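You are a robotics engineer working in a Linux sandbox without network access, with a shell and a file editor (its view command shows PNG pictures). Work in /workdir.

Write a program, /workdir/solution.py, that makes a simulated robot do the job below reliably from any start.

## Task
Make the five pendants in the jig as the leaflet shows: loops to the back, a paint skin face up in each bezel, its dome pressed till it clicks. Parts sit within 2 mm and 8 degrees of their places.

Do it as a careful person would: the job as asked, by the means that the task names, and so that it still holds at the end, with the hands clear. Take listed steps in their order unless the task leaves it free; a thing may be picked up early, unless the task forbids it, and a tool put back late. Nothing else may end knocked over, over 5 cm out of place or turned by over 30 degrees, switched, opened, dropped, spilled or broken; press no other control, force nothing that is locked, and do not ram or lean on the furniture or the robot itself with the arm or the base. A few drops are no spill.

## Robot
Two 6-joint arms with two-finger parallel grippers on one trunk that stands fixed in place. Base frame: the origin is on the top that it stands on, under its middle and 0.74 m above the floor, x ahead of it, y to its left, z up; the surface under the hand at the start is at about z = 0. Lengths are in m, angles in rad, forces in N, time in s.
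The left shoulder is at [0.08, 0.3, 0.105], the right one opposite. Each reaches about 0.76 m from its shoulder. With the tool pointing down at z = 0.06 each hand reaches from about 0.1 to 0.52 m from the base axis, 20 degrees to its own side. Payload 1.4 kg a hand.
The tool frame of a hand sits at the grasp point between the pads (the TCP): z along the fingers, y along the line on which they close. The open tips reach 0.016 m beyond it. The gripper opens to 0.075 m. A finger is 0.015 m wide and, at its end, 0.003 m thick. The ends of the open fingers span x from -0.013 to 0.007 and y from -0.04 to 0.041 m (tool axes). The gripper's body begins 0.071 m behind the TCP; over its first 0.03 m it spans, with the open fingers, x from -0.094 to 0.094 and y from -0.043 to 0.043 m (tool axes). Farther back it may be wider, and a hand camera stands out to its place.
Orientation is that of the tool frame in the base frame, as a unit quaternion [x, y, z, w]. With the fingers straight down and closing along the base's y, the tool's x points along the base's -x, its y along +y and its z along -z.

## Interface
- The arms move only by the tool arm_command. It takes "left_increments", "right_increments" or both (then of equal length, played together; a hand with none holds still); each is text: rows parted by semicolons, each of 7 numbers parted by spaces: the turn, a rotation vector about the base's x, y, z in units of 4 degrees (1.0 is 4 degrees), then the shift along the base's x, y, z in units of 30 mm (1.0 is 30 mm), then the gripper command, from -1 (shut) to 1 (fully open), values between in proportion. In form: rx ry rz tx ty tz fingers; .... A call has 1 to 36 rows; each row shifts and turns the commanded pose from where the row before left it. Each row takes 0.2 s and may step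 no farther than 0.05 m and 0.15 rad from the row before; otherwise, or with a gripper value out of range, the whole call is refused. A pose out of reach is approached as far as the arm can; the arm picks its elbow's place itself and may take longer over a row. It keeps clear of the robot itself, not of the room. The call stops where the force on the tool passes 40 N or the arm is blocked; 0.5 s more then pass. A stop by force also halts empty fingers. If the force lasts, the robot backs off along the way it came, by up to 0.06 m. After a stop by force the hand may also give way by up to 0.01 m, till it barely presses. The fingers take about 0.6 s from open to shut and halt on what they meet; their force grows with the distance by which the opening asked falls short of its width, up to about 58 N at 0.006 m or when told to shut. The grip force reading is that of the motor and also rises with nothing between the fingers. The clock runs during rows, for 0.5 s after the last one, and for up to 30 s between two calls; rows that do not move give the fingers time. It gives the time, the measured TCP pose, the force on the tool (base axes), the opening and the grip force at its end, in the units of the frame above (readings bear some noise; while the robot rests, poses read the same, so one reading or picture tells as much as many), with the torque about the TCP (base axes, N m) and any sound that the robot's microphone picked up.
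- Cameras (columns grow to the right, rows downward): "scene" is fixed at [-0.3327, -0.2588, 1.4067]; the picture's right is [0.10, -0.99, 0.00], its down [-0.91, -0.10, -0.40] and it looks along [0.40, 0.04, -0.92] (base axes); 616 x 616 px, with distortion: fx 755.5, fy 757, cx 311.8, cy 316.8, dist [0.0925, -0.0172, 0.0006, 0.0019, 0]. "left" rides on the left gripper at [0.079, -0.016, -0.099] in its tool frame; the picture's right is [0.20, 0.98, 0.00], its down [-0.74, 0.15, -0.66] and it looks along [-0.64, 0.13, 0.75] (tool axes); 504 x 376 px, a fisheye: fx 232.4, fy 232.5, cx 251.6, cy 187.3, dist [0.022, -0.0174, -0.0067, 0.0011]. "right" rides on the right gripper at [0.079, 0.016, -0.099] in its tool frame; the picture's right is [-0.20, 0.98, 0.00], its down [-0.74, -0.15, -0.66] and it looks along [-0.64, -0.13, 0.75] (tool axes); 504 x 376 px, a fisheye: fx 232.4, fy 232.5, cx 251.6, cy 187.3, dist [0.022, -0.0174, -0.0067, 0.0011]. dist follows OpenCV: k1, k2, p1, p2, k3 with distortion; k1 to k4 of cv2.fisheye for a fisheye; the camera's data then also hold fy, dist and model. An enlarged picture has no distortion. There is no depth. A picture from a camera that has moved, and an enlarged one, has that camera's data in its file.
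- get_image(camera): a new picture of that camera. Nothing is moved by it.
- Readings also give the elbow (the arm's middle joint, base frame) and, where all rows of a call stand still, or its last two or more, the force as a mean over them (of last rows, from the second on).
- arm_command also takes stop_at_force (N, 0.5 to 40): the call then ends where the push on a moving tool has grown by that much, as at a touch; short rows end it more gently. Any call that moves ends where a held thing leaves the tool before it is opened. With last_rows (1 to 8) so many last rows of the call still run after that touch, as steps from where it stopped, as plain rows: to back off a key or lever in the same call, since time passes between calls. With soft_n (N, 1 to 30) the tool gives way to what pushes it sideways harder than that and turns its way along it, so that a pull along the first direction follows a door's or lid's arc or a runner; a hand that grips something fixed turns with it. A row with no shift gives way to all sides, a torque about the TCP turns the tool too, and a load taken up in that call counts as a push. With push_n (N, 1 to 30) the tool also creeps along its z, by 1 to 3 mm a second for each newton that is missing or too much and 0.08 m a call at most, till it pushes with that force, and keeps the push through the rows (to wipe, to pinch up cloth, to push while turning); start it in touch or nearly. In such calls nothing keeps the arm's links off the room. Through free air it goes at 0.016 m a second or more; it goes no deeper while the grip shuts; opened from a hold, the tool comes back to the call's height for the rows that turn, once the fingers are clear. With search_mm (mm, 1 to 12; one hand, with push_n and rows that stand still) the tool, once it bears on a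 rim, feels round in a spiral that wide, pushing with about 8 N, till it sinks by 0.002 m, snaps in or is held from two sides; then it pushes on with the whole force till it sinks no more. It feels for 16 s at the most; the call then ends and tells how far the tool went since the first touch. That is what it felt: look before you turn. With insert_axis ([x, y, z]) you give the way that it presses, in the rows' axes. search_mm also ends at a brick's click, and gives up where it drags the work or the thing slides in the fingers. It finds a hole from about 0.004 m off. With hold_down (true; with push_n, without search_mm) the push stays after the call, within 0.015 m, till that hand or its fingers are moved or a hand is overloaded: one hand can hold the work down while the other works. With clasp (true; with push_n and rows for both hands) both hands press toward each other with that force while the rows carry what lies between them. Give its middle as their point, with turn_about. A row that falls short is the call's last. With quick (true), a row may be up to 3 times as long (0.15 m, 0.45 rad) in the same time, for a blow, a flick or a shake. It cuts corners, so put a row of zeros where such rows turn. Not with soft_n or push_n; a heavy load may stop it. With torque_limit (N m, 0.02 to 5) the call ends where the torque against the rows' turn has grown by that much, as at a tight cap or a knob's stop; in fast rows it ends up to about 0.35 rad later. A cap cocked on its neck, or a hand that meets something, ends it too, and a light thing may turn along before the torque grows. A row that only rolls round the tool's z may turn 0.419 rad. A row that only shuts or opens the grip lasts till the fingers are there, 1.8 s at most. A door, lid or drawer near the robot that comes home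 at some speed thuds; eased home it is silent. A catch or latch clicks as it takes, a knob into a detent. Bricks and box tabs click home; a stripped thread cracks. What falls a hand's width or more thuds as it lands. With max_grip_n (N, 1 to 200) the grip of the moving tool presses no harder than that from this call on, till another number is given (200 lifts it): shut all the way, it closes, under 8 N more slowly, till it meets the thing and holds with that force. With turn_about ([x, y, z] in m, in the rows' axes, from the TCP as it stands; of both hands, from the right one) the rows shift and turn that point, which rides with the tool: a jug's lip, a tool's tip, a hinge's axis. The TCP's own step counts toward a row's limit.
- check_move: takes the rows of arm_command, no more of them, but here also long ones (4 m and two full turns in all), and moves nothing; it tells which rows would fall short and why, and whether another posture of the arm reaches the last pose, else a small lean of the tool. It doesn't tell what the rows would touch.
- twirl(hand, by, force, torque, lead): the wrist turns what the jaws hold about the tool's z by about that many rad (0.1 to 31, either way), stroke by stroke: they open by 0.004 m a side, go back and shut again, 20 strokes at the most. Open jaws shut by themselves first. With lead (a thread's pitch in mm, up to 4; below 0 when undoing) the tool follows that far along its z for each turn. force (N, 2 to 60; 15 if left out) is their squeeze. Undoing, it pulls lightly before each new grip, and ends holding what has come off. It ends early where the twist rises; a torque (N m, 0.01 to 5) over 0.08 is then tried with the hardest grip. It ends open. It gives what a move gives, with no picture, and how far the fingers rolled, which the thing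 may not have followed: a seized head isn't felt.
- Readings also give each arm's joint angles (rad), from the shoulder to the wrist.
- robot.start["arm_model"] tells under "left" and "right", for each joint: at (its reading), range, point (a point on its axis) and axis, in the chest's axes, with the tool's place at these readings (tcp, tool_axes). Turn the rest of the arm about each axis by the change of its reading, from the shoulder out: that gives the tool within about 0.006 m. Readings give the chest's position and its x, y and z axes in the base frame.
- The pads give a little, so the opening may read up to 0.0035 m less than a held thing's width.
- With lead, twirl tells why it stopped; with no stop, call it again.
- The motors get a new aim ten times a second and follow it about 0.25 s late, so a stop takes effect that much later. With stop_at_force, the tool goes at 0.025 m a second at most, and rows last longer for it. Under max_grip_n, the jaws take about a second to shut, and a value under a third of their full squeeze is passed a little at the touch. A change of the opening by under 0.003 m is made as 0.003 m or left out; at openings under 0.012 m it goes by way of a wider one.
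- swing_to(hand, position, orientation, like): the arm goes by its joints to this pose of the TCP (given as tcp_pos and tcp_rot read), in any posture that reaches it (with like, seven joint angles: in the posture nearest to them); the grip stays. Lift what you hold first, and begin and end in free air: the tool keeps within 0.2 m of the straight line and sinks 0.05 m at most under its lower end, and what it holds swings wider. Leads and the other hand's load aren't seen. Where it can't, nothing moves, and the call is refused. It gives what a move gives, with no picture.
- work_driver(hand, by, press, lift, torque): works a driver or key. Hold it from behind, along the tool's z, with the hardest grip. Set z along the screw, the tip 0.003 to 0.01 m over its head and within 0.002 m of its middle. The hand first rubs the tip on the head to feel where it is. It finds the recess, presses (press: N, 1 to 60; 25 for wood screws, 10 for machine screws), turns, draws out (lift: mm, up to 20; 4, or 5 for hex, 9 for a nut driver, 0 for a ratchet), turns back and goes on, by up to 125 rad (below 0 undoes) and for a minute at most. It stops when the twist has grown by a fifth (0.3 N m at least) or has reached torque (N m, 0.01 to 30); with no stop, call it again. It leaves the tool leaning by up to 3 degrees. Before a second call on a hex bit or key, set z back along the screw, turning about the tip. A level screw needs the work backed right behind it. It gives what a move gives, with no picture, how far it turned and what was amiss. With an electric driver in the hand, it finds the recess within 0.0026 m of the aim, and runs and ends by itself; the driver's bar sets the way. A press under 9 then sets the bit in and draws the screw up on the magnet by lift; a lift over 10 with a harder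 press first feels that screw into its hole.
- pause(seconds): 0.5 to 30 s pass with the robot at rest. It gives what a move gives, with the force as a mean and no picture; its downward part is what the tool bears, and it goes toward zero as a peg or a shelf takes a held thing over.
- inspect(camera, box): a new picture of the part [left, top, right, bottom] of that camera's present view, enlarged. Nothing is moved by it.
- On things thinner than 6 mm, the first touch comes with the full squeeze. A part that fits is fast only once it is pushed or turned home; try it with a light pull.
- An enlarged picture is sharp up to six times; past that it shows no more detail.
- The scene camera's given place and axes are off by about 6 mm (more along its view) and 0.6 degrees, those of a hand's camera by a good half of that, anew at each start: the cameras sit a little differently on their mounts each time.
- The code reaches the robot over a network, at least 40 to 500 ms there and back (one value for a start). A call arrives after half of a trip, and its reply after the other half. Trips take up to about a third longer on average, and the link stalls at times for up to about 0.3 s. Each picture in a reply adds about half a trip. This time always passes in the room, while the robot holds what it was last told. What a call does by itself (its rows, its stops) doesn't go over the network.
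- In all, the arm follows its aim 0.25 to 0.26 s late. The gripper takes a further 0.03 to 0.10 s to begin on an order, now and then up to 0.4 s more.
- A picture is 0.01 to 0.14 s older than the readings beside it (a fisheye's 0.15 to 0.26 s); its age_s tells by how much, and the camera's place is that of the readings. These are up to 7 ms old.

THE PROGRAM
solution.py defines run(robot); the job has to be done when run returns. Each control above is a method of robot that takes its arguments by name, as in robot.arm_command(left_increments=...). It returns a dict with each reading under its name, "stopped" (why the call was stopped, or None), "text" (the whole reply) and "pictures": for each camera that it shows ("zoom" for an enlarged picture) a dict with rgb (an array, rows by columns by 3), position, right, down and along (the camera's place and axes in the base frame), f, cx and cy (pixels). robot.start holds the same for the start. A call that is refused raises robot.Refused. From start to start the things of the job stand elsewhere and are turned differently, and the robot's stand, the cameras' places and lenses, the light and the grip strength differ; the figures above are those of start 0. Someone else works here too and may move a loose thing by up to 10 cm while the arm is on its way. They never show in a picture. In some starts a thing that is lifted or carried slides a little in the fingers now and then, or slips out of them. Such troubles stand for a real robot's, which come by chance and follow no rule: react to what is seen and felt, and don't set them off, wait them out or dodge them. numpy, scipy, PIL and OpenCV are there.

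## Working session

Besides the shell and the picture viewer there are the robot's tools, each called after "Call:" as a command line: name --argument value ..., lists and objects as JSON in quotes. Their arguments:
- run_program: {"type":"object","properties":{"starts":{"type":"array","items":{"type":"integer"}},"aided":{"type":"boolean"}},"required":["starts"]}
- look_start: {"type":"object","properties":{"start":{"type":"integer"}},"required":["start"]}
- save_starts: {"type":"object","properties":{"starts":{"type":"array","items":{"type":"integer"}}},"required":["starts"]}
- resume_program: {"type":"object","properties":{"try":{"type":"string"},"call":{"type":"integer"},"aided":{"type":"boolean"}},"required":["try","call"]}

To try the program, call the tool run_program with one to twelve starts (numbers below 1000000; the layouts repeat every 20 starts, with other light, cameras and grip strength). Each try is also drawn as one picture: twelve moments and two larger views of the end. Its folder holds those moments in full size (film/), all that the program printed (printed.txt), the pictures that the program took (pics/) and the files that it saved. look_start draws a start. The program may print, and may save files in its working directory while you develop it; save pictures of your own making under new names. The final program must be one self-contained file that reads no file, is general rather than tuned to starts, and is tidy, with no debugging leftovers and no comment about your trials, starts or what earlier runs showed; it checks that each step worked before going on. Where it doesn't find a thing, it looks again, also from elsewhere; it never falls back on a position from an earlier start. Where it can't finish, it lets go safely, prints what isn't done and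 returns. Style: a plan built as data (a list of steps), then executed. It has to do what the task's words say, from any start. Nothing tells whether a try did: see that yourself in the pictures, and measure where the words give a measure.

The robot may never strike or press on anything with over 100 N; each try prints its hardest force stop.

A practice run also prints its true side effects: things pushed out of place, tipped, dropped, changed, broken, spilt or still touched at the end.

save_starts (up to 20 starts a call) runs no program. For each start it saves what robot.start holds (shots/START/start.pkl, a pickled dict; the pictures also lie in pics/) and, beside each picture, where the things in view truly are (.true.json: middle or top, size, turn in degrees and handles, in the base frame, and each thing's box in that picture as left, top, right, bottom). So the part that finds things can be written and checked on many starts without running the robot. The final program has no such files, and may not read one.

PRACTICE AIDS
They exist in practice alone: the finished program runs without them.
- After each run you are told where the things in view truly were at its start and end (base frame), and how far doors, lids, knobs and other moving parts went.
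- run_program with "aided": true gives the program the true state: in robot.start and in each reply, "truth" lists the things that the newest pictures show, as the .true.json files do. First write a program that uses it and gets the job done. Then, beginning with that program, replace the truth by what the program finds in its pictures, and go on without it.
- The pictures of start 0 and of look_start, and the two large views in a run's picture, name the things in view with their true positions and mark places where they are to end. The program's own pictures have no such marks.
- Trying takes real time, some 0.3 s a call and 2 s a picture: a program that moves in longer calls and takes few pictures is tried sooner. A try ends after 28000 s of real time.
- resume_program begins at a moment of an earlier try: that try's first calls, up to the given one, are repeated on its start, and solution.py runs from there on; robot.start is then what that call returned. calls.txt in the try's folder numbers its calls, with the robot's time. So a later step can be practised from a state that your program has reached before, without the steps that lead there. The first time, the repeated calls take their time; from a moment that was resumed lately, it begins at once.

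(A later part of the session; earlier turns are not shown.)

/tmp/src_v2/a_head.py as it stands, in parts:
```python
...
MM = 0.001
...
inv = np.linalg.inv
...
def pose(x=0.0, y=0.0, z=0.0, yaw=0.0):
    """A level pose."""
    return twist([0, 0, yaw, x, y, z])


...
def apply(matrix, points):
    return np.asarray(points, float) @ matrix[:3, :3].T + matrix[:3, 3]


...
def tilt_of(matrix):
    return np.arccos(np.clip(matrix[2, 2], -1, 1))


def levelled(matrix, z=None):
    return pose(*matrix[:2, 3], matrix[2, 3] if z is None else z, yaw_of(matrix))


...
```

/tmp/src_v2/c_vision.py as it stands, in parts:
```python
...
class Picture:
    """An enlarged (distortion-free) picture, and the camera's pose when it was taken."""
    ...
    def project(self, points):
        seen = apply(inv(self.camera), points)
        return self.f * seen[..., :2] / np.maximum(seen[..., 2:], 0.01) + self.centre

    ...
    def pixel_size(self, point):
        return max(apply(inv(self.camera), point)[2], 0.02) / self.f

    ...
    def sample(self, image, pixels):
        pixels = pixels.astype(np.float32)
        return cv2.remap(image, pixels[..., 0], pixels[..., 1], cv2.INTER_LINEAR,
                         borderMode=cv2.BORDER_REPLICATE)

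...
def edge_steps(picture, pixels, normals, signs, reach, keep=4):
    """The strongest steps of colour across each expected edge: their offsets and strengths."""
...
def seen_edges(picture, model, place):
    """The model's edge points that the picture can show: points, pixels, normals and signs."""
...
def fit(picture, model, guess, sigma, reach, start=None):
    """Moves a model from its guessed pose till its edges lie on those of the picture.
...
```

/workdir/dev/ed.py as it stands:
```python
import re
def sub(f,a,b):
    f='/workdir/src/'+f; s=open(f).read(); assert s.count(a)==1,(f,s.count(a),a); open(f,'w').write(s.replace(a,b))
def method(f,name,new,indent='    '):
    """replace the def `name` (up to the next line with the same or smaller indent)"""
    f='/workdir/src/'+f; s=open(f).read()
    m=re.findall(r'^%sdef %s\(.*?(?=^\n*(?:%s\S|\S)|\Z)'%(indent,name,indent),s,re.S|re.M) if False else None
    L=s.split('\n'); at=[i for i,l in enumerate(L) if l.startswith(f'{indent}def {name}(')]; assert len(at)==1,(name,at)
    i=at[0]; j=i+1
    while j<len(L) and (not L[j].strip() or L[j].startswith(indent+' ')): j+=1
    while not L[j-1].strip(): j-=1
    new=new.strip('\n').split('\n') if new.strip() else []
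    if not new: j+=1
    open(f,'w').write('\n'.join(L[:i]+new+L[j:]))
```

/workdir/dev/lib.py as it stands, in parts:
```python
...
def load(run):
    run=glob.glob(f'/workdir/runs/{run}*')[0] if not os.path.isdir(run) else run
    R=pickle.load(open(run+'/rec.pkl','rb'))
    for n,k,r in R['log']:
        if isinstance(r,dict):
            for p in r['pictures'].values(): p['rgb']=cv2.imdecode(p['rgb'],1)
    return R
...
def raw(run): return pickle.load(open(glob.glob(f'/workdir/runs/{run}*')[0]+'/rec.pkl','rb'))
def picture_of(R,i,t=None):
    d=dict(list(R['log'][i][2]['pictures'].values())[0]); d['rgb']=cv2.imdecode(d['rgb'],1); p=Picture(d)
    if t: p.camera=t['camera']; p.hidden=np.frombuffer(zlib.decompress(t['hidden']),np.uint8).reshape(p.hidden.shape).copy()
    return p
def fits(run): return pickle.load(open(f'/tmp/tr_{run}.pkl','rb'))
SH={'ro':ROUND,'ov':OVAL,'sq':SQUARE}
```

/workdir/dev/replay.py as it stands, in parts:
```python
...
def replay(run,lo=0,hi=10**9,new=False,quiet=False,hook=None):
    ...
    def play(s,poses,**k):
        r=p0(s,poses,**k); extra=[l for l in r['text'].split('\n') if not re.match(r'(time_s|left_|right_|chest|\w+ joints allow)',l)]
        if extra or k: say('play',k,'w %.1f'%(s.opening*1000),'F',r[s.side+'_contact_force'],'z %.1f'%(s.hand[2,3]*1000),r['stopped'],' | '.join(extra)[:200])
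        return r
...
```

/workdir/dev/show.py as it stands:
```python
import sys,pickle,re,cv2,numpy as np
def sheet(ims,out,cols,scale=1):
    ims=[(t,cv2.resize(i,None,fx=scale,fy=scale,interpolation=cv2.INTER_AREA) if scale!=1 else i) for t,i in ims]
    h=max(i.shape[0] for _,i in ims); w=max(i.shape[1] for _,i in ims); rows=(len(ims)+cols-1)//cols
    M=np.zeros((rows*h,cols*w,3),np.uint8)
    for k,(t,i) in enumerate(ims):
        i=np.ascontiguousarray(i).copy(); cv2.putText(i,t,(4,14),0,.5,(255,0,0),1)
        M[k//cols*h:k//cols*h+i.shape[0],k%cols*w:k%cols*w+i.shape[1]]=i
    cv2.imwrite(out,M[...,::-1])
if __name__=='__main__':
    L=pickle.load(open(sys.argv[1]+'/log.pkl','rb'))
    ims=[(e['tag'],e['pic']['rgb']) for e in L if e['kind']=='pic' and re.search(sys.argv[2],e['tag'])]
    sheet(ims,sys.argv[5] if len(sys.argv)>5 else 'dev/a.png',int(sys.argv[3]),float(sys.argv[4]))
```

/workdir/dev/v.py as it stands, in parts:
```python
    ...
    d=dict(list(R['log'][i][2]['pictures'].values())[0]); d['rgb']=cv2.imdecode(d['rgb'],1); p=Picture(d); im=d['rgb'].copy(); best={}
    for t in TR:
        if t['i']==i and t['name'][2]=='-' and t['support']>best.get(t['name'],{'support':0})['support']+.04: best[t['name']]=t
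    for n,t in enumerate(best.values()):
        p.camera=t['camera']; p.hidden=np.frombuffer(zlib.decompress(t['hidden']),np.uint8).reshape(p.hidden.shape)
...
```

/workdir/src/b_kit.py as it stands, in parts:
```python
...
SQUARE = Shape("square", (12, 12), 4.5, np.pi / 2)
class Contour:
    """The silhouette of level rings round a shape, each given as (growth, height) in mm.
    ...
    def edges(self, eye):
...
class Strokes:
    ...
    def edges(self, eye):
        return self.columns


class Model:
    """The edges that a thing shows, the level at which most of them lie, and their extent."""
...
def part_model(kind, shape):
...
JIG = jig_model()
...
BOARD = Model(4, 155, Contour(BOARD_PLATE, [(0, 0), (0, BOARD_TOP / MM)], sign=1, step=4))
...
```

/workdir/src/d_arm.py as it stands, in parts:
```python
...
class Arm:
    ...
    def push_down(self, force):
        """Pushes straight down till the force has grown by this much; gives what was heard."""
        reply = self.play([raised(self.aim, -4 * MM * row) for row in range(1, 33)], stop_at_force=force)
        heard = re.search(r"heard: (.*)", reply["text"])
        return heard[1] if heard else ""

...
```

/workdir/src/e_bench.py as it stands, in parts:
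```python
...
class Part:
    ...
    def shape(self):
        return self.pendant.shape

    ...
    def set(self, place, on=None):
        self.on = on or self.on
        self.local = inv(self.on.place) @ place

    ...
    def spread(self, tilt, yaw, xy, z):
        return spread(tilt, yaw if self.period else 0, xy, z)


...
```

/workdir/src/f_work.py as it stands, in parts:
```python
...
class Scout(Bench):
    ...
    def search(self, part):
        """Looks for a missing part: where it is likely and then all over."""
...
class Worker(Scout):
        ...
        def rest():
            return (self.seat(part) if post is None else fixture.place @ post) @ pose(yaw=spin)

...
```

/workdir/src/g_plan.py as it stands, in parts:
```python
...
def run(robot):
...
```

```bash
cd /workdir; git init -q 2>/dev/null; printf 'runs/\nshots/\n*.pkl\n*.png\nstart0/\n__pycache__/\n' > .gitignore; git add -A >/dev/null 2>&1; git -c user.name=me -c user.email=me@x commit -qm "018: four whole jobs"
ls runs/018_start2; cd dev; export OMP_NUM_THREADS=1; python3 replay.py 018_start2 > /tmp/t2.txt 2>&1 & python3 replay.py 018_start6 > /tmp/t6.txt 2>&1; wait; for f in /tmp/t2.txt /tmp/t6.txt; do grep -B7 -A14 PRINT $f | cut -c1-170; done
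```

```text
calls.txt
film
film.png
pics
printed.txt
rec.pkl
solution.py
214    fit JIG_AND_PLATE 0.87/667 [ -0.7  -1.9  -0.1 |   1.49   1.22  -2.88] register
215 lower l [292.  186.8  32.2] [ -0.1  -0.1   0.0 |   1.03   0.22  -0.85] lag [-6 13  2 -3  9 -5]
216    fit JIG 0.90/139 [  0.3   0.1   0.1 |  -0.51   0.16  -0.35] view_nest
216    locate sq-bezel True 0.83/98 x1 [  0.2   0.0   0.1 |   0.02  -0.03  -0.03] look_at_nest
216    fit sq-skin 0.96/78 [ -0.1  -0.0   0.0 |  -0.00  -0.02  -0.02] follow
216 within [ -0.6  -0.2  -0.2 |   1.56   0.13  -0.59] False
217 play {} w 21.0 F [1.4, 0.2, -0.3] z 51.0 stopped in row 4 (left hand): the held thing left the tool; the commanded pose is now the measured one stopped in row 4 (left
217 PRINT To seat the purple square skin: the left arm was halted: stopped in row 4 (left hand): the held thing left the tool; the commanded pose is now the measured one.
219 == approach left green oval skin [  0.0   0.0   0.0 |   0.00   0.00   0.60]
221 lower l [185.2 561.9  46. ] [ -0.0   0.0   0.2 |  -1.79  -0.23   0.67] lag [-1  8 10 -7  8 -4]
222    fit BOARD 1.00/174 [ -1.6   1.3  -0.0 |  -1.18  -2.48   3.74] register
223    locate ov-skin True 0.98/108 x1 [ -0.1  -0.1   0.6 |  -0.49   0.14  -0.27] sight
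223 == pick left green oval skin [  0.0   0.0   0.0 |   0.00   0.00   0.60]
224 lower l [183.9 562.2  21.8] [ -0.2  -0.0  -0.1 |   1.05  -0.85   0.41] lag [-2 10  9 -9  7 -4]
225    locate ov-skin True 1.00/108 x1 [  0.1   0.2   0.0 |  -0.29  -0.29   0.03] sight
225 within [ -0.3  -0.2  -0.1 |   1.34  -0.56   0.38] True
226 lower l [183.6 562.4  15.4] [  0.0  -0.2   0.2 |  -0.12  -0.62  -0.69] lag [ 0  9  9 -9  9 -4]
227    locate ov-skin True 1.00/108 x1 [  0.2   0.0   0.0 |  -0.18  -0.11  -0.28] sight
227 within [ -0.1  -0.3   0.2 |   0.07  -0.50  -0.41] True
228 play {'max_grip_n': 15} w 29.4 F [0.5, -0.2, 2.3] z 13.6 None 
230    locate ov-skin True 0.97/76 x1 [ -0.1   0.2  -0.9 |  -0.15   0.51   0.10] pick
230 == put green oval skin
289 lower r [ 224.7 -437.4   17.5] [  0.0  -0.2  -0.1 |   0.66   0.06  -0.37] lag [ 2  6  9 -5  6  3]
290    locate sq-dome True 0.97/115 x1 [  0.0  -0.1  -0.1 |  -0.11  -0.28  -0.20] sight
290 within [ -0.0  -0.1  -0.0 |   0.78   0.34  -0.18] True
291 play {'max_grip_n': 15} w 32.5 F [0.1, -0.1, -0.2] z 16.4 None 
293    locate sq-dome True 0.93/75 x1 [  0.2  -0.6   0.2 |  -0.04  -0.09   0.66] pick
293 == put clear square dome
294 play {} w 12.0 F [-1.0, -1.1, -1.2] z 60.8 stopped in row 4 (right hand): the held thing left the tool; the commanded pose is now the measured one stopped in row 4 (r
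294 PRINT To seat the clear square dome: the right arm was halted: stopped in row 4 (right hand): the held thing left the tool; the commanded pose is now the measured one
296 == approach right clear round dome [  0.0   0.0   0.0 |   0.00   0.00   4.00]
298 lower r [ 199.7 -500.2   46. ] [  0.3  -0.0  -0.1 |  -0.64   1.11   0.28] lag [ 1 10  8 -3 10  0]
299    fit BOARD 1.00/169 [  0.2  -0.1  -0.1 |   1.57  -0.09   0.34] register
300    locate ro-dome True 0.81/107 x1 [ -1.0  -0.1  -0.0 |   2.62   2.59  -3.39] sight
300 == pick right clear round dome [  0.0   0.0   0.0 |   0.00   0.00   4.00]
301 lower r [ 201.7 -504.1   27.9] [ -0.1   0.0  -0.4 |  -1.37  -0.83   0.26] lag [ 0 12  6 -4  9 -4]
302    locate ro-dome True 0.81/107 x1 [  0.3  -0.1  -0.0 |  -0.30  -0.63   1.27] sight
302 within [ -0.4   0.1  -0.4 |  -1.06  -0.18  -1.00] True
303 lower r [ 201.1 -503.8   16.9] [ -0.3   0.2  -0.0 |   0.22   0.05  -1.19] lag [ 0  7  8 -5  9 -5]
304    locate ro-dome True 0.85/107 x1 [  0.8   0.1  -0.0 |   0.07   0.11   0.13] sight
304 within [ -1.2   0.1  -0.0 |   0.15  -0.01  -1.33] False
305 lower r [ 201.1 -503.9   17. ] [ -0.1   0.1  -0.0 |   0.55   0.37   0.64] lag [ 0  5 11 -7  8 -5]
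306    locate ro-dome True 0.86/107 x1 [  0.8  -0.2   0.0 |   0.04   0.27  -0.07] sight
306 within [ -0.9   0.3  -0.0 |   0.52   0.16   0.71] Truebash: git: command not found
```

View /workdir/runs/018_start2/film.png

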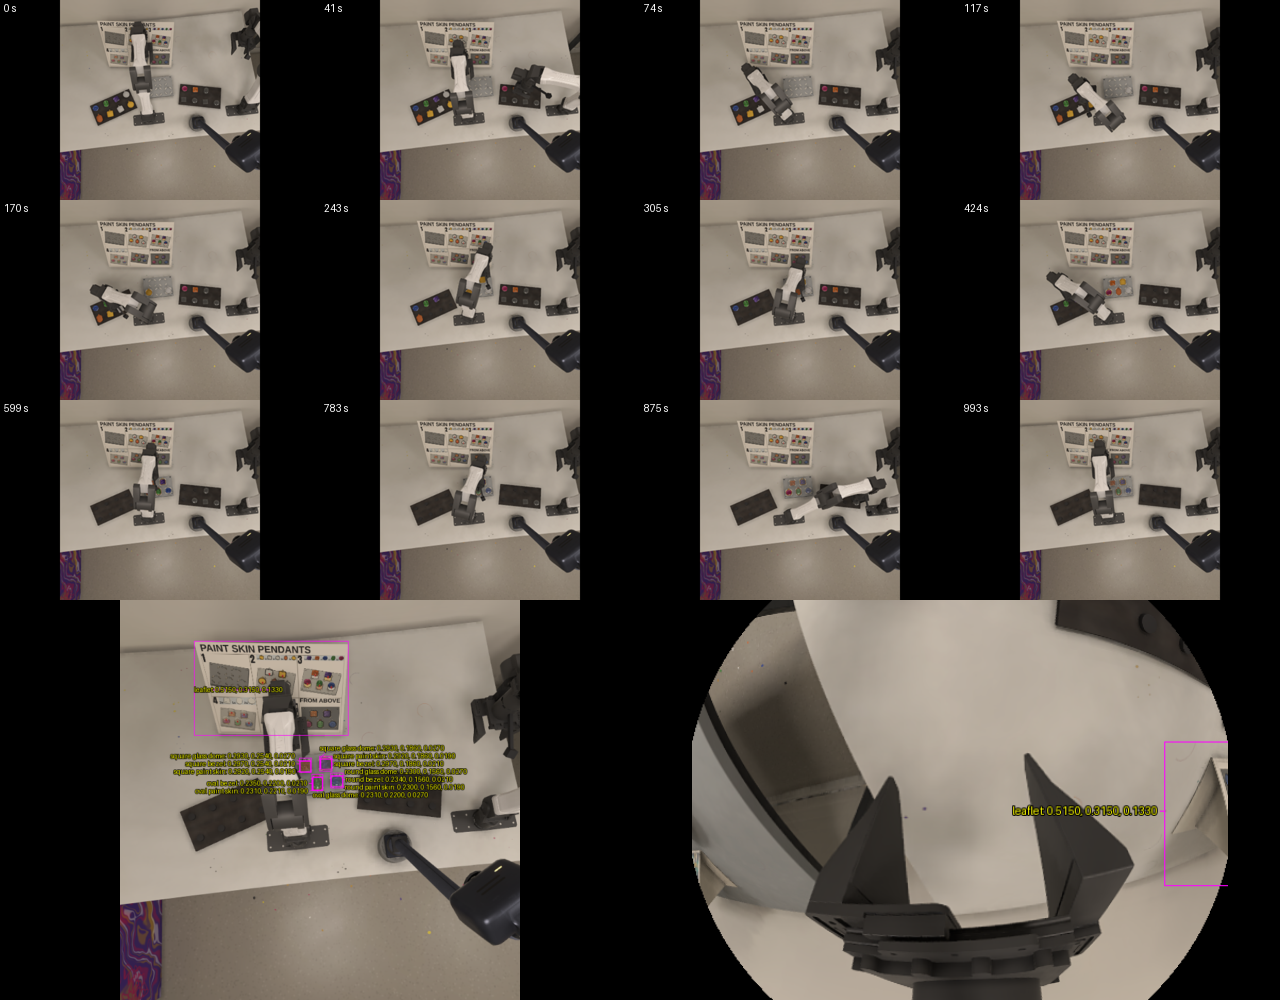

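```bash
cd /workdir; rm -f .gitignore; mkdir -p keep; cp -r src keep/018; cat > dev/digest.py <<'E'
"""digest.py RUN..: replays (cached in /tmp/T_RUN.txt) and prints the notable events"""
import sys,os,re,subprocess,glob
runs=[os.path.basename(d) for a in sys.argv[1:] for d in sorted(glob.glob(f'/workdir/runs/{a}*' if '_' not in a else f'/workdir/runs/{a}'))]
todo=[r for r in runs if not os.path.exists(f'/tmp/T_{r}.txt')]
if todo: subprocess.run('printf "%s\\n" '+' '.join(todo)+' | OMP_NUM_THREADS=1 xargs -P2 -I{} sh -c "python3 /workdir/dev/replay.py {} > /tmp/T_{}.tmp 2>&1; mv /tmp/T_{}.tmp /tmp/T_{}.txt"',shell=True)
for r in runs:
    L=open(f'/tmp/T_{r}.txt').read().split('\n'); print('#####',r,'lowers',sum(' lower ' in l for l in L)); miss=0; started=False; cur=''
    for l in L:
        note=False
        if ' == ' in l: started=True; cur=l.split('== ')[1].split('[')[0]
        if 'PRINT' in l or '== search' in l or '== tuck' in l or '== set_aside' in l or '-> False' in l or 'END' in l or 'Error' in l: note=True
        if 'noticed' in l and started: note=True
        m=re.search(r'locate (\S+) (\w+) ([\d.]+)/(\d+) x(\d+) \[(.*)\] (\w+)',l)
        if m:
            v=[float(x) for x in re.findall(r'-?\d+\.\d+',m[6])]
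            if m[2]=='False' or int(m[5])>2 or float(m[3])<.68 or (m[7] in('follow','pick') and (max(map(abs,v[3:]))>1.2 or max(map(abs,v[:3]))>3)): note=True
        m=re.search(r'fit (JIG\w*|BOARD) ([\d.]+)/',l)
        if m and float(m[2])<.66 and 'view_nest' in l: note=True
        if 'within' in l:
            miss=miss+1 if 'False' in l else 0
            if miss==5: note=True; l+=' (5 misses) '+cur
        if 'stopped' in l and 'stop_at_force' not in l and 'held thing' not in l: note=True
        if 'stop_at_force' in l and 'heard' not in l: note=True
        if note: print('  ',re.sub(r'  +',' ',l)[:135])
E
sed -i "s/' | '.join(extra)\[:200\]/' | '.join(e for e in extra if not e.startswith('stopped'))[:200]/; s/,r\['stopped'\],/,(r['stopped'] or '')[:70],/" dev/replay.py; python3 dev/digest.py 018
```

```text
##### 018_start0 lowers 136
   27 locate ro-bezel True 0.73/207 x15 [ -1.4 -2.2 -0.0 | 0.23 -0.13 -0.76] pick
   84 locate sq-bezel True 0.76/200 x1 [ -3.1 -0.4 -0.4 | 0.04 -0.65 0.33] follow
   296 locate ro-bezel True 0.66/99 x1 [ 0.1 0.0 -0.3 | -0.10 0.04 0.01] look_at_nest
   343 locate ro-dome True 0.78/108 x15 [ 0.4 -0.3 0.0 | -0.34 -0.25 1.57] sight
   345 locate ro-dome True 0.83/109 x3 [ -5.2 0.9 -0.0 | -0.26 -2.05 1.77] sight
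   347 locate ro-dome True 0.78/107 x15 [ -0.0 0.6 -0.0 | 0.41 0.30 1.46] sight
   352 locate ro-dome True 0.80/90 x4 [ 6.3 -3.2 -0.3 | 0.48 1.69 -1.92] pick
   376 locate ov-dome True 0.82/110 x3 [ -7.9 -0.4 0.4 | -0.22 3.45 -3.97] sight
   448 locate ro-dome True 0.78/106 x4 [ 7.1 1.6 0.1 | 0.05 1.05 -1.52] sight
   450 locate ro-dome True 0.73/108 x15 [ -1.6 -0.8 -0.0 | -0.88 1.89 -0.04] sight
   452 locate ro-dome True 0.79/109 x3 [ -3.2 1.3 -0.0 | 0.05 -2.13 1.80] sight
   454 locate ro-dome True 0.77/107 x15 [ -0.1 -0.1 0.0 | 0.32 -0.58 1.46] sight
   457 locate ro-dome True 0.80/102 x13 [-10.4 0.0 0.0 | 0.97 3.53 -9.77] pick
##### 018_start2 lowers 126
   36 locate ro-bezel True 0.70/210 x1 [ -2.6 -0.7 4.1 | 0.18 -0.78 0.32] follow
   67 locate ro-bezel True 0.86/214 x3 [ -2.9 2.6 3.2 | -0.25 -0.57 -3.29] follow
   213 locate sq-skin True 0.99/79 x1 [ -0.8 -1.3 -0.3 | 0.14 -0.18 -2.12] follow
   217 PRINT To seat the purple square skin: the left arm was halted: stopped in row 4 (left hand): the held thing left the tool; the comm
   233 locate ov-skin True 1.00/78 x1 [ -0.2 -0.5 0.8 | 0.05 -0.17 -1.95] follow
   267 -> False [ -0.6 0.0 0.2 | -0.03 -0.65 5.08]
   267 == tuck purple square skin 
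   350 locate ov-dome True 0.81/108 x3 [ 4.4 -0.7 1.0 | 0.32 3.49 -3.65] sight
   356 locate ov-dome True 0.89/110 x3 [ -6.1 0.9 -0.2 | 0.59 -3.32 4.36] sight
   423 locate ro-dome True 0.85/107 x3 [ 1.9 0.3 0.0 | 1.05 3.76 -4.84] sight
##### 018_start6 lowers 142
   22 locate ro-bezel True 0.75/206 x15 [ 0.2 -0.4 0.2 | 0.01 -0.22 -0.38] pick
   237 locate ov-skin True 0.99/77 x1 [ -1.1 -0.1 0.5 | -0.05 -0.07 -2.03] follow
   294 PRINT To seat the clear square dome: the right arm was halted: stopped in row 4 (right hand): the held thing left the tool; the com
   403 locate ro-dome True 0.90/106 x7 [ 3.3 -0.2 -0.0 | 2.42 5.10 -6.26] sight
   409 locate ro-dome True 0.82/108 x3 [ -5.4 2.4 -0.0 | -0.25 -2.69 2.37] sight
   441 == search clear square dome
   444 noticed clear square dome [ 222. -434. 15.] -105
##### 018_start8 lowers 121
   46 locate ro-bezel True 0.77/232 x15 [ 0.0 -0.0 0.1 | -0.24 0.05 0.00] sight
   48 locate ro-bezel True 0.75/232 x15 [ 0.1 0.0 -0.3 | -0.07 -0.15 -0.05] sight
   51 locate ro-bezel True 0.77/207 x15 [ -1.6 -1.9 0.0 | 0.16 0.05 -0.51] pick
   294 locate ro-dome True 0.84/109 x3 [ -4.2 1.7 -0.0 | -0.42 -3.19 4.65] sight
```

```bash
cd /workdir/dev; export OMP_NUM_THREADS=1; python3 - <<'E'
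s=open('v.py').read()
s=s.replace("    for n,t in enumerate(best.values()):","    for t in TR:\n        if t['i']==i and t.get('chosen'): best[t['name']]=t\n    for n,t in enumerate(best.values()):")
open('v.py','w').write(s)
E
python3 v.py 018_start0 343,345,347,352,376,450,454,457 4 0.95
```

```text
(no output)
```

View /workdir/dev/a.png

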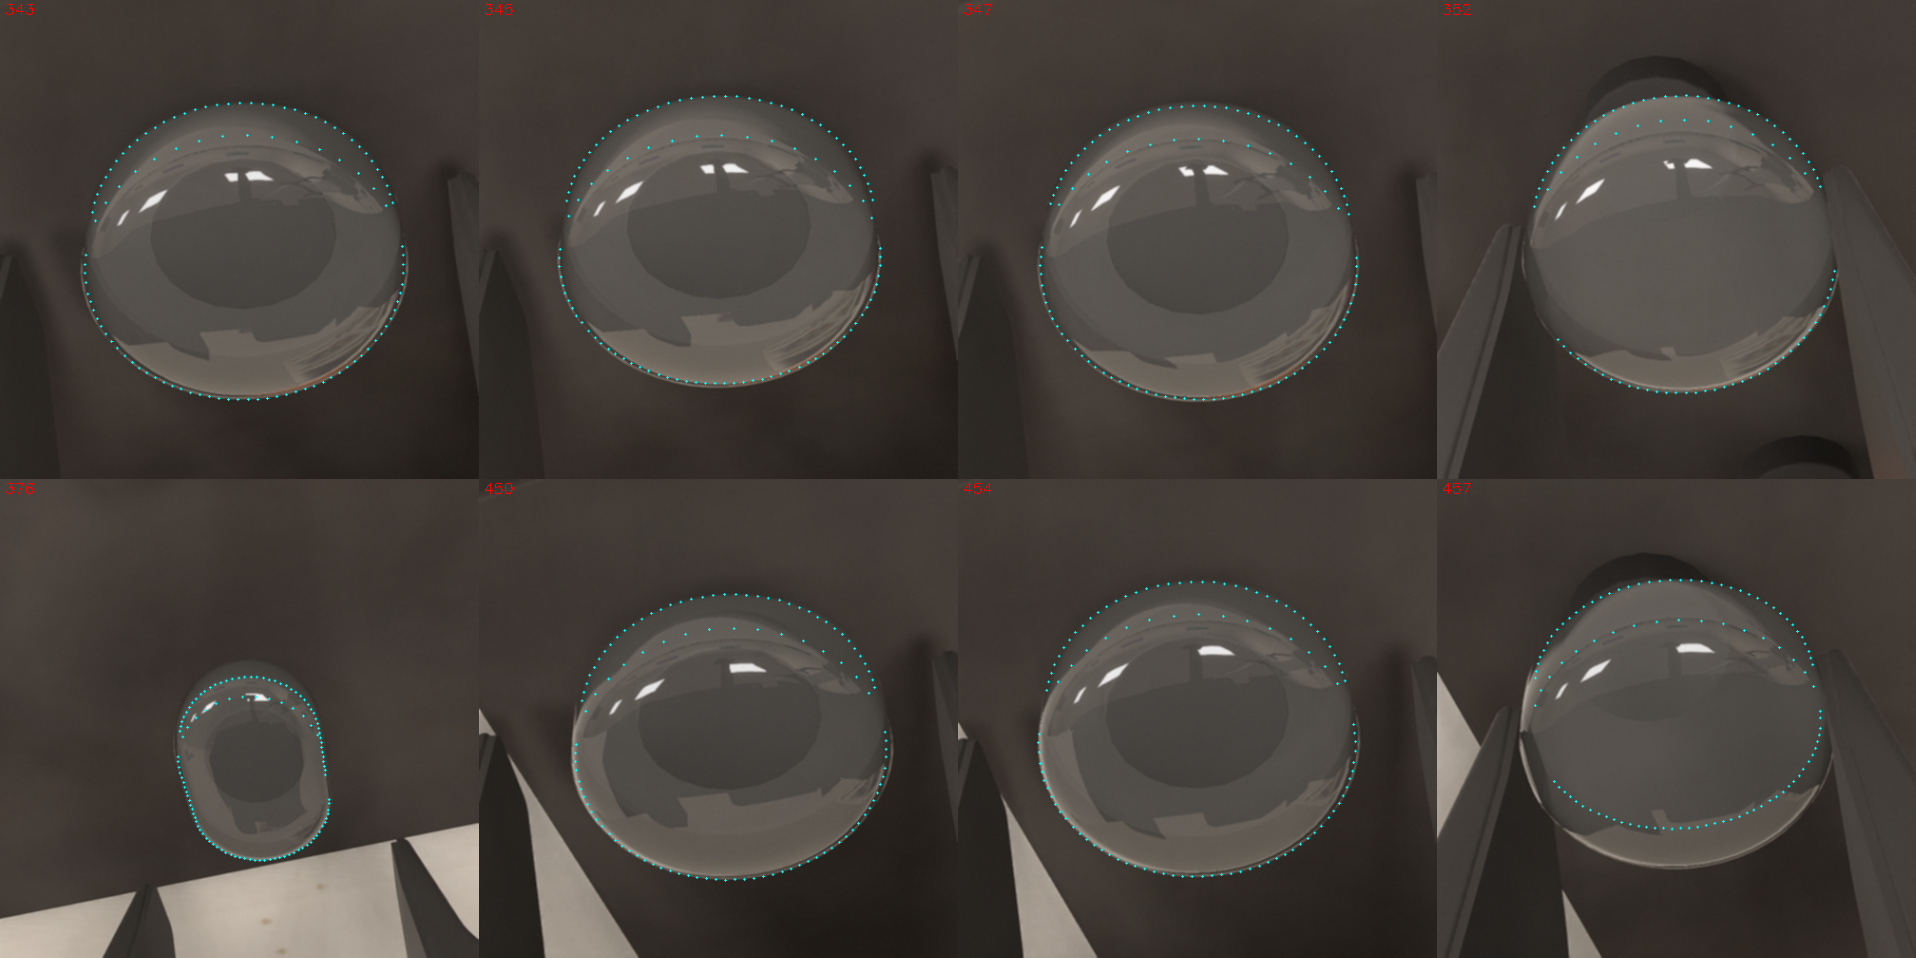

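```bash
cd /workdir/dev; export OMP_NUM_THREADS=1; cat > t14.py <<'E'
from lib import *
V=[]
for run in ['018_start0','018_start2','018_start6','018_start8','017_start1','017_start9','016_start3','016_start7']:
    R=raw(run); seen=set()
    for t in fits(run):
        if t['name'].endswith('dome') and t['who']=='measure' and t['i'] not in seen and (run<'018' or True):
            seen.add(t['i']); p=picture_of(R,t['i'],t); eye=apply(inv(t['pose']),p.camera[:3,3])
            if t['support']>.6 and .008<t['pose'][2,3]<.02 and p.pixel_size(t['pose'][:3,3])<.16e-3 and tilt_of(t['pose'])<.1 and np.median(p.rgb)<90: V.append((run,t['i'],t['name'],t['pose'],dict(t),R['log'][t['i']][2]['pictures']['zoom']))
    del R
pickle.dump(V,open('domes.pkl','wb')); print(Counter(v[2] for v in V))
E
python3 t14.py; cat > t15.py <<'E'
from lib import *
V=pickle.load(open('domes.pkl','rb')); ims=[]
def pic(v):
    d=dict(v[5]); d['rgb']=cv2.imdecode(d['rgb'],1); p=Picture(d); p.camera=v[4]['camera']; p.hidden=np.frombuffer(zlib.decompress(v[4]['hidden']),np.uint8).reshape(p.hidden.shape).copy(); return p
for name in ('ro-dome','ov-dome','sq-dome'):
    sh=SH[name[:2]]; M=part_model('dome',sh); S=Model(4,25,M.lines[0]); acc=[]; 
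    for v in V:
        if v[2]!=name: continue
        p=pic(v); T=levelled(v[3]); f=fit(p,S,T,spread(.3,3 if sh.period else 0,2,2),1.5*MM); T=f.pose
        eye=apply(inv(T),p.camera[:3,3])
        T=T@pose(yaw=(np.arctan2(eye[1],eye[0])+np.pi/2) if not sh.period else sh.period*round((np.arctan2(eye[1],eye[0])+np.pi/2)/sh.period)); eye=apply(inv(T),p.camera[:3,3])
        if abs(np.hypot(*eye[:2])/eye[2]-.66)>.07 or f.support<.6: continue
        if sh.period and abs(eye[0])>.03: continue
        if sh.period and eye[0]<0: T=T@np.diag([-1,1,1,1]); eye[0]*=-1
        g=np.arange(-300,300)*.1*MM; X,Y=np.meshgrid(g,g); flat=p.sample(p.tone.mean(2),p.project(apply(T,np.dstack([X,Y,0*X+4*MM]))))
        acc.append((flat-np.median(flat[250:350,250:350]),np.hypot(*np.gradient(cv2.GaussianBlur(flat,(0,0),1))),eye))
    print(name,len(acc)); eye=np.mean([a[2] for a in acc],0); pts=M.edges(eye)[0]; on=eye+(pts-eye)*((4*MM-eye[2])/(pts[:,2:]-eye[2]))
    for im in (np.mean([a[0] for a in acc],0)*3+150, np.mean([np.minimum(a[1],3) for a in acc],0)*110):
        im=cv2.cvtColor(np.clip(im,0,255).astype(np.uint8),cv2.COLOR_GRAY2RGB)
        for u in on: im[int(round(u[1]*1e4+300)),int(round(u[0]*1e4+300))]=(255,0,0); im[int(round(u[1]*1e4+300)),int(round(u[0]*1e4+301))]=(255,0,0)
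        ims.append((name,im))
sheet(ims[::2]+ims[1::2],'a.png',3,1.0)
E
python3 t15.py
```

```text
Counter({'ro-dome': 63, 'sq-dome': 40, 'ov-dome': 22})
ro-dome 41
ov-dome 18
sq-dome 33
```

View /workdir/dev/a.png

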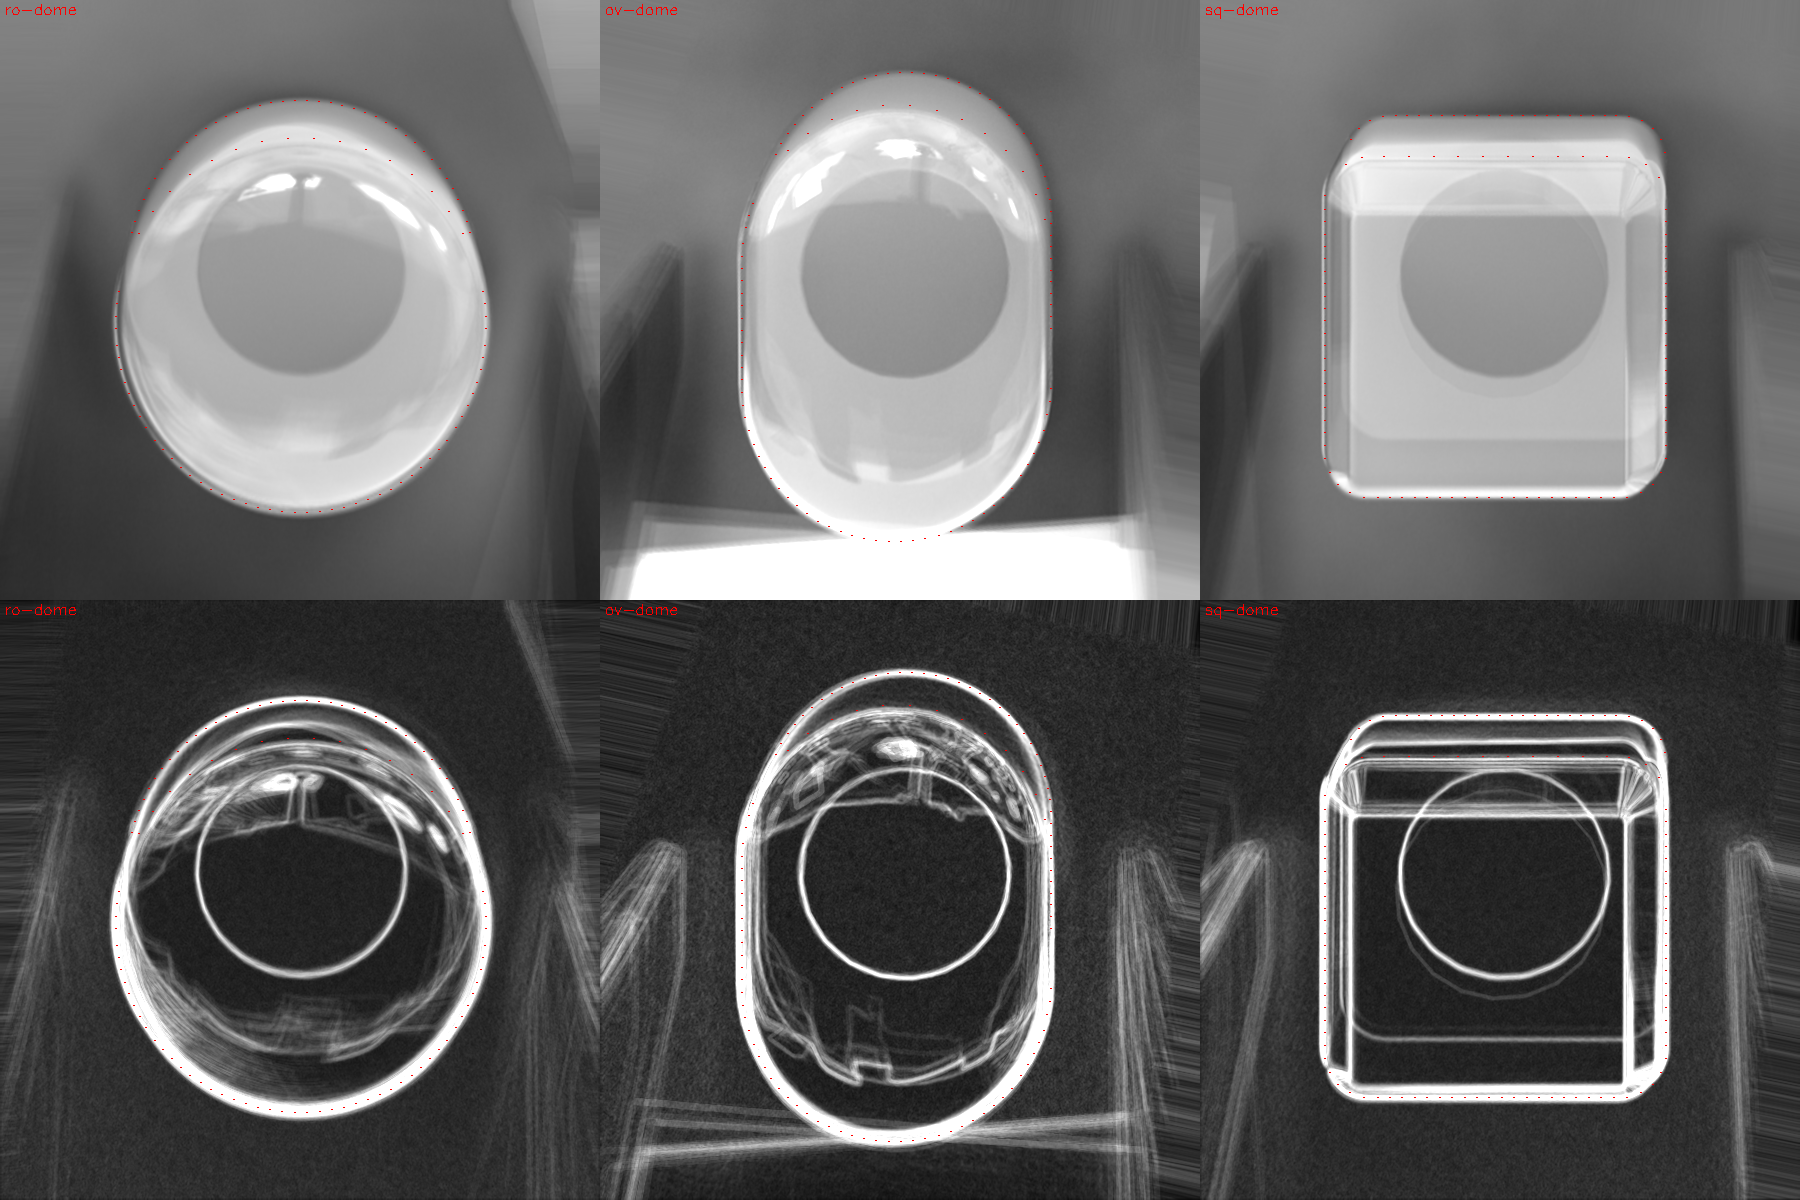

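```bash
cd /workdir/dev; export OMP_NUM_THREADS=1; cat > t16.py <<'E'
from lib import *
V=pickle.load(open('domes.pkl','rb'))
def pic(v):
    d=dict(v[5]); d['rgb']=cv2.imdecode(d['rgb'],1); p=Picture(d); p.camera=v[4]['camera']; p.hidden=np.frombuffer(zlib.decompress(v[4]['hidden']),np.uint8).reshape(p.hidden.shape).copy(); return p
def model(shape,wall,g,crease,sign=0,top=12):
    cap=[(g-3.5,12)] if shape is SQUARE else [(g+shape.radius*(np.cos(a)-1),wall+(top-wall)*np.sin(a)) for a in np.linspace(.1,1,10)]
    L=[Contour(shape,[(g,0),(g,wall)]+cap,sign)]+([Contour(shape,[(g,crease)],facing=1,step=2.4)] if crease else [])
    return Model(4,25,*L)
rng=np.random.default_rng(0)
for name in ('ro-dome','ov-dome','sq-dome'):
    sh=SH[name[:2]]; P=[(pic(v),v[3]) for v in V if v[2]==name][::2 if name!='ov-dome' else 1]
    D=[rng.normal(size=3)*[.7,.7,1.2]*MM for _ in P]
    for args in [(7.15,0,7.15),(8,0,8),(8,0,8.4),(8,0,None),(8,0,None,-1),(7.5,0,None),(8,-.15,None),(8.5,0,None)]:
        M=model(sh,*args); o=[]
        for (p,T),d in zip(P,D):
            T=levelled(T); sg=spread(.7,3 if sh.period else 0,3,3)
            f=fit(p,M,T,sg,2*MM); g=fit(p,M,pose(*d)@f.pose,sg,2*MM)
            e=apply(inv(f.pose),p.camera[:3,3]); 
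            o.append([f.support,f.pose[2,3]*1000-15,np.linalg.norm((g.pose-f.pose)[:3,3])*1000])
        o=np.array(o); print(name,args,'sup %.2f min %.2f  z %.2f sd %.2f  repeat %.2f max %.2f'%(o[:,0].mean(),o[:,0].min(),o[:,1].mean(),o[:,1].std(),o[:,2].mean(),o[:,2].max()))
E
python3 t16.py
```

```text
ro-dome (7.15, 0, 7.15) sup 0.81 min 0.68  z -1.14 sd 0.86  repeat 0.59 max 8.27
ro-dome (8, 0, 8) sup 0.87 min 0.79  z -2.67 sd 0.76  repeat 0.76 max 8.66
ro-dome (8, 0, 8.4) sup 0.88 min 0.75  z -2.86 sd 0.84  repeat 0.85 max 9.09
ro-dome (8, 0, None) sup 0.91 min 0.75  z -2.65 sd 0.84  repeat 0.90 max 9.01
ro-dome (8, 0, None, -1) sup 0.88 min 0.79  z -2.91 sd 1.38  repeat 0.34 max 3.43
ro-dome (7.5, 0, None) sup 0.91 min 0.72  z -1.66 sd 0.82  repeat 0.94 max 9.04
ro-dome (8, -0.15, None) sup 0.90 min 0.76  z -1.89 sd 0.82  repeat 0.87 max 8.94
ro-dome (8.5, 0, None) sup 0.90 min 0.84  z -3.48 sd 0.80  repeat 0.66 max 8.95
ov-dome (7.15, 0, 7.15) sup 0.88 min 0.80  z -0.68 sd 0.47  repeat 0.26 max 0.91
ov-dome (8, 0, 8) sup 0.89 min 0.81  z -2.21 sd 0.61  repeat 0.20 max 0.79
ov-dome (8, 0, 8.4) sup 0.88 min 0.82  z -2.25 sd 0.55  repeat 0.14 max 0.75
ov-dome (8, 0, None) sup 0.92 min 0.83  z -2.10 sd 0.65  repeat 0.21 max 0.61
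ov-dome (8, 0, None, -1) sup 0.92 min 0.80  z -2.19 sd 0.95  repeat 0.14 max 0.68
ov-dome (7.5, 0, None) sup 0.94 min 0.86  z -1.26 sd 0.58  repeat 0.21 max 0.60
ov-dome (8, -0.15, None) sup 0.91 min 0.84  z -1.38 sd 0.67  repeat 0.19 max 0.49
ov-dome (8.5, 0, None) sup 0.91 min 0.84  z -2.95 sd 0.68  repeat 0.19 max 0.34
sq-dome (7.15, 0, 7.15) sup 0.86 min 0.64  z -0.49 sd 0.86  repeat 0.24 max 1.05
sq-dome (8, 0, 8) sup 0.95 min 0.90  z -1.35 sd 0.89  repeat 0.08 max 0.67
sq-dome (8, 0, 8.4) sup 0.95 min 0.92  z -1.38 sd 0.91  repeat 0.07 max 0.28
sq-dome (8, 0, None) sup 0.96 min 0.93  z -1.45 sd 0.70  repeat 0.05 max 0.14
sq-dome (8, 0, None, -1) sup 0.94 min 0.88  z -0.86 sd 0.81  repeat 0.05 max 0.16
sq-dome (7.5, 0, None) sup 0.97 min 0.92  z -0.48 sd 0.74  repeat 0.06 max 0.18
sq-dome (8, -0.15, None) sup 0.96 min 0.93  z -0.46 sd 0.73  repeat 0.05 max 0.16
sq-dome (8.5, 0, None) sup 0.97 min 0.94  z -2.22 sd 0.47  repeat 0.05 max 0.31
```

```bash
cd /workdir/dev; export OMP_NUM_THREADS=1; cat > w.py <<'E'
"""w.py RUN:i,j .. cols scale: chosen fits; green = agreeing points, red = not"""
from lib import *
ims=[]; args=[a for a in sys.argv[1:] if ':' in a]; rest=[a for a in sys.argv[1:] if ':' not in a]
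for a in args:
    run,idx=a.split(':'); R=raw(run); TR=fits(run)
    for i in map(int,idx.split(',')):
        T=[t for t in TR if t['i']==i and t['name'][2]=='-']; p=picture_of(R,i); im=cv2.resize(p.rgb.astype(np.uint8),None,fx=2,fy=2,interpolation=cv2.INTER_CUBIC); best={}
        for t in T:
            if t['name'] not in best or t.get('chosen'): best[t['name']]=t
        allp=[]
        for t in best.values():
            p=picture_of(R,i,t); pts,px,n,s=seen_edges(p,part_model(t['name'][3:],SH[t['name'][:2]]),t['pose'])
            if not len(px): continue
            fin=max(.5,.08*MM/p.pixel_size(t['pose'][:3,3])); o,st=edge_steps(p,px,n,s,2.5*fin+2); ok=((abs(o)<2.5*fin)&(st>np.maximum(.4*st[:,:1],p.faint))).any(1); allp.append(px)
            for u,k in zip(px,ok): cv2.circle(im,tuple(((u+.5)*2).astype(int).tolist()),1,(0,255,0) if k else (255,0,0),-1)
        if allp:
            a=np.vstack(allp)*2; c=(a.min(0)+a.max(0))/2; h=int(np.ptp(a,axis=0).max()*.65); im=cv2.getRectSubPix(im,(2*h,2*h),tuple(c.tolist()))
        ims.append((f'{run[-7:]} {i}',cv2.resize(im,(600,600),interpolation=cv2.INTER_AREA if im.shape[0]>600 else cv2.INTER_CUBIC)))
sheet(ims,'/workdir/dev/a.png',int(rest[0]),float(rest[1]))
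E
python3 w.py 018_start0:27,84,296 018_start8:46 018_start2:36,267 3 1
```

```text
(no output)
```

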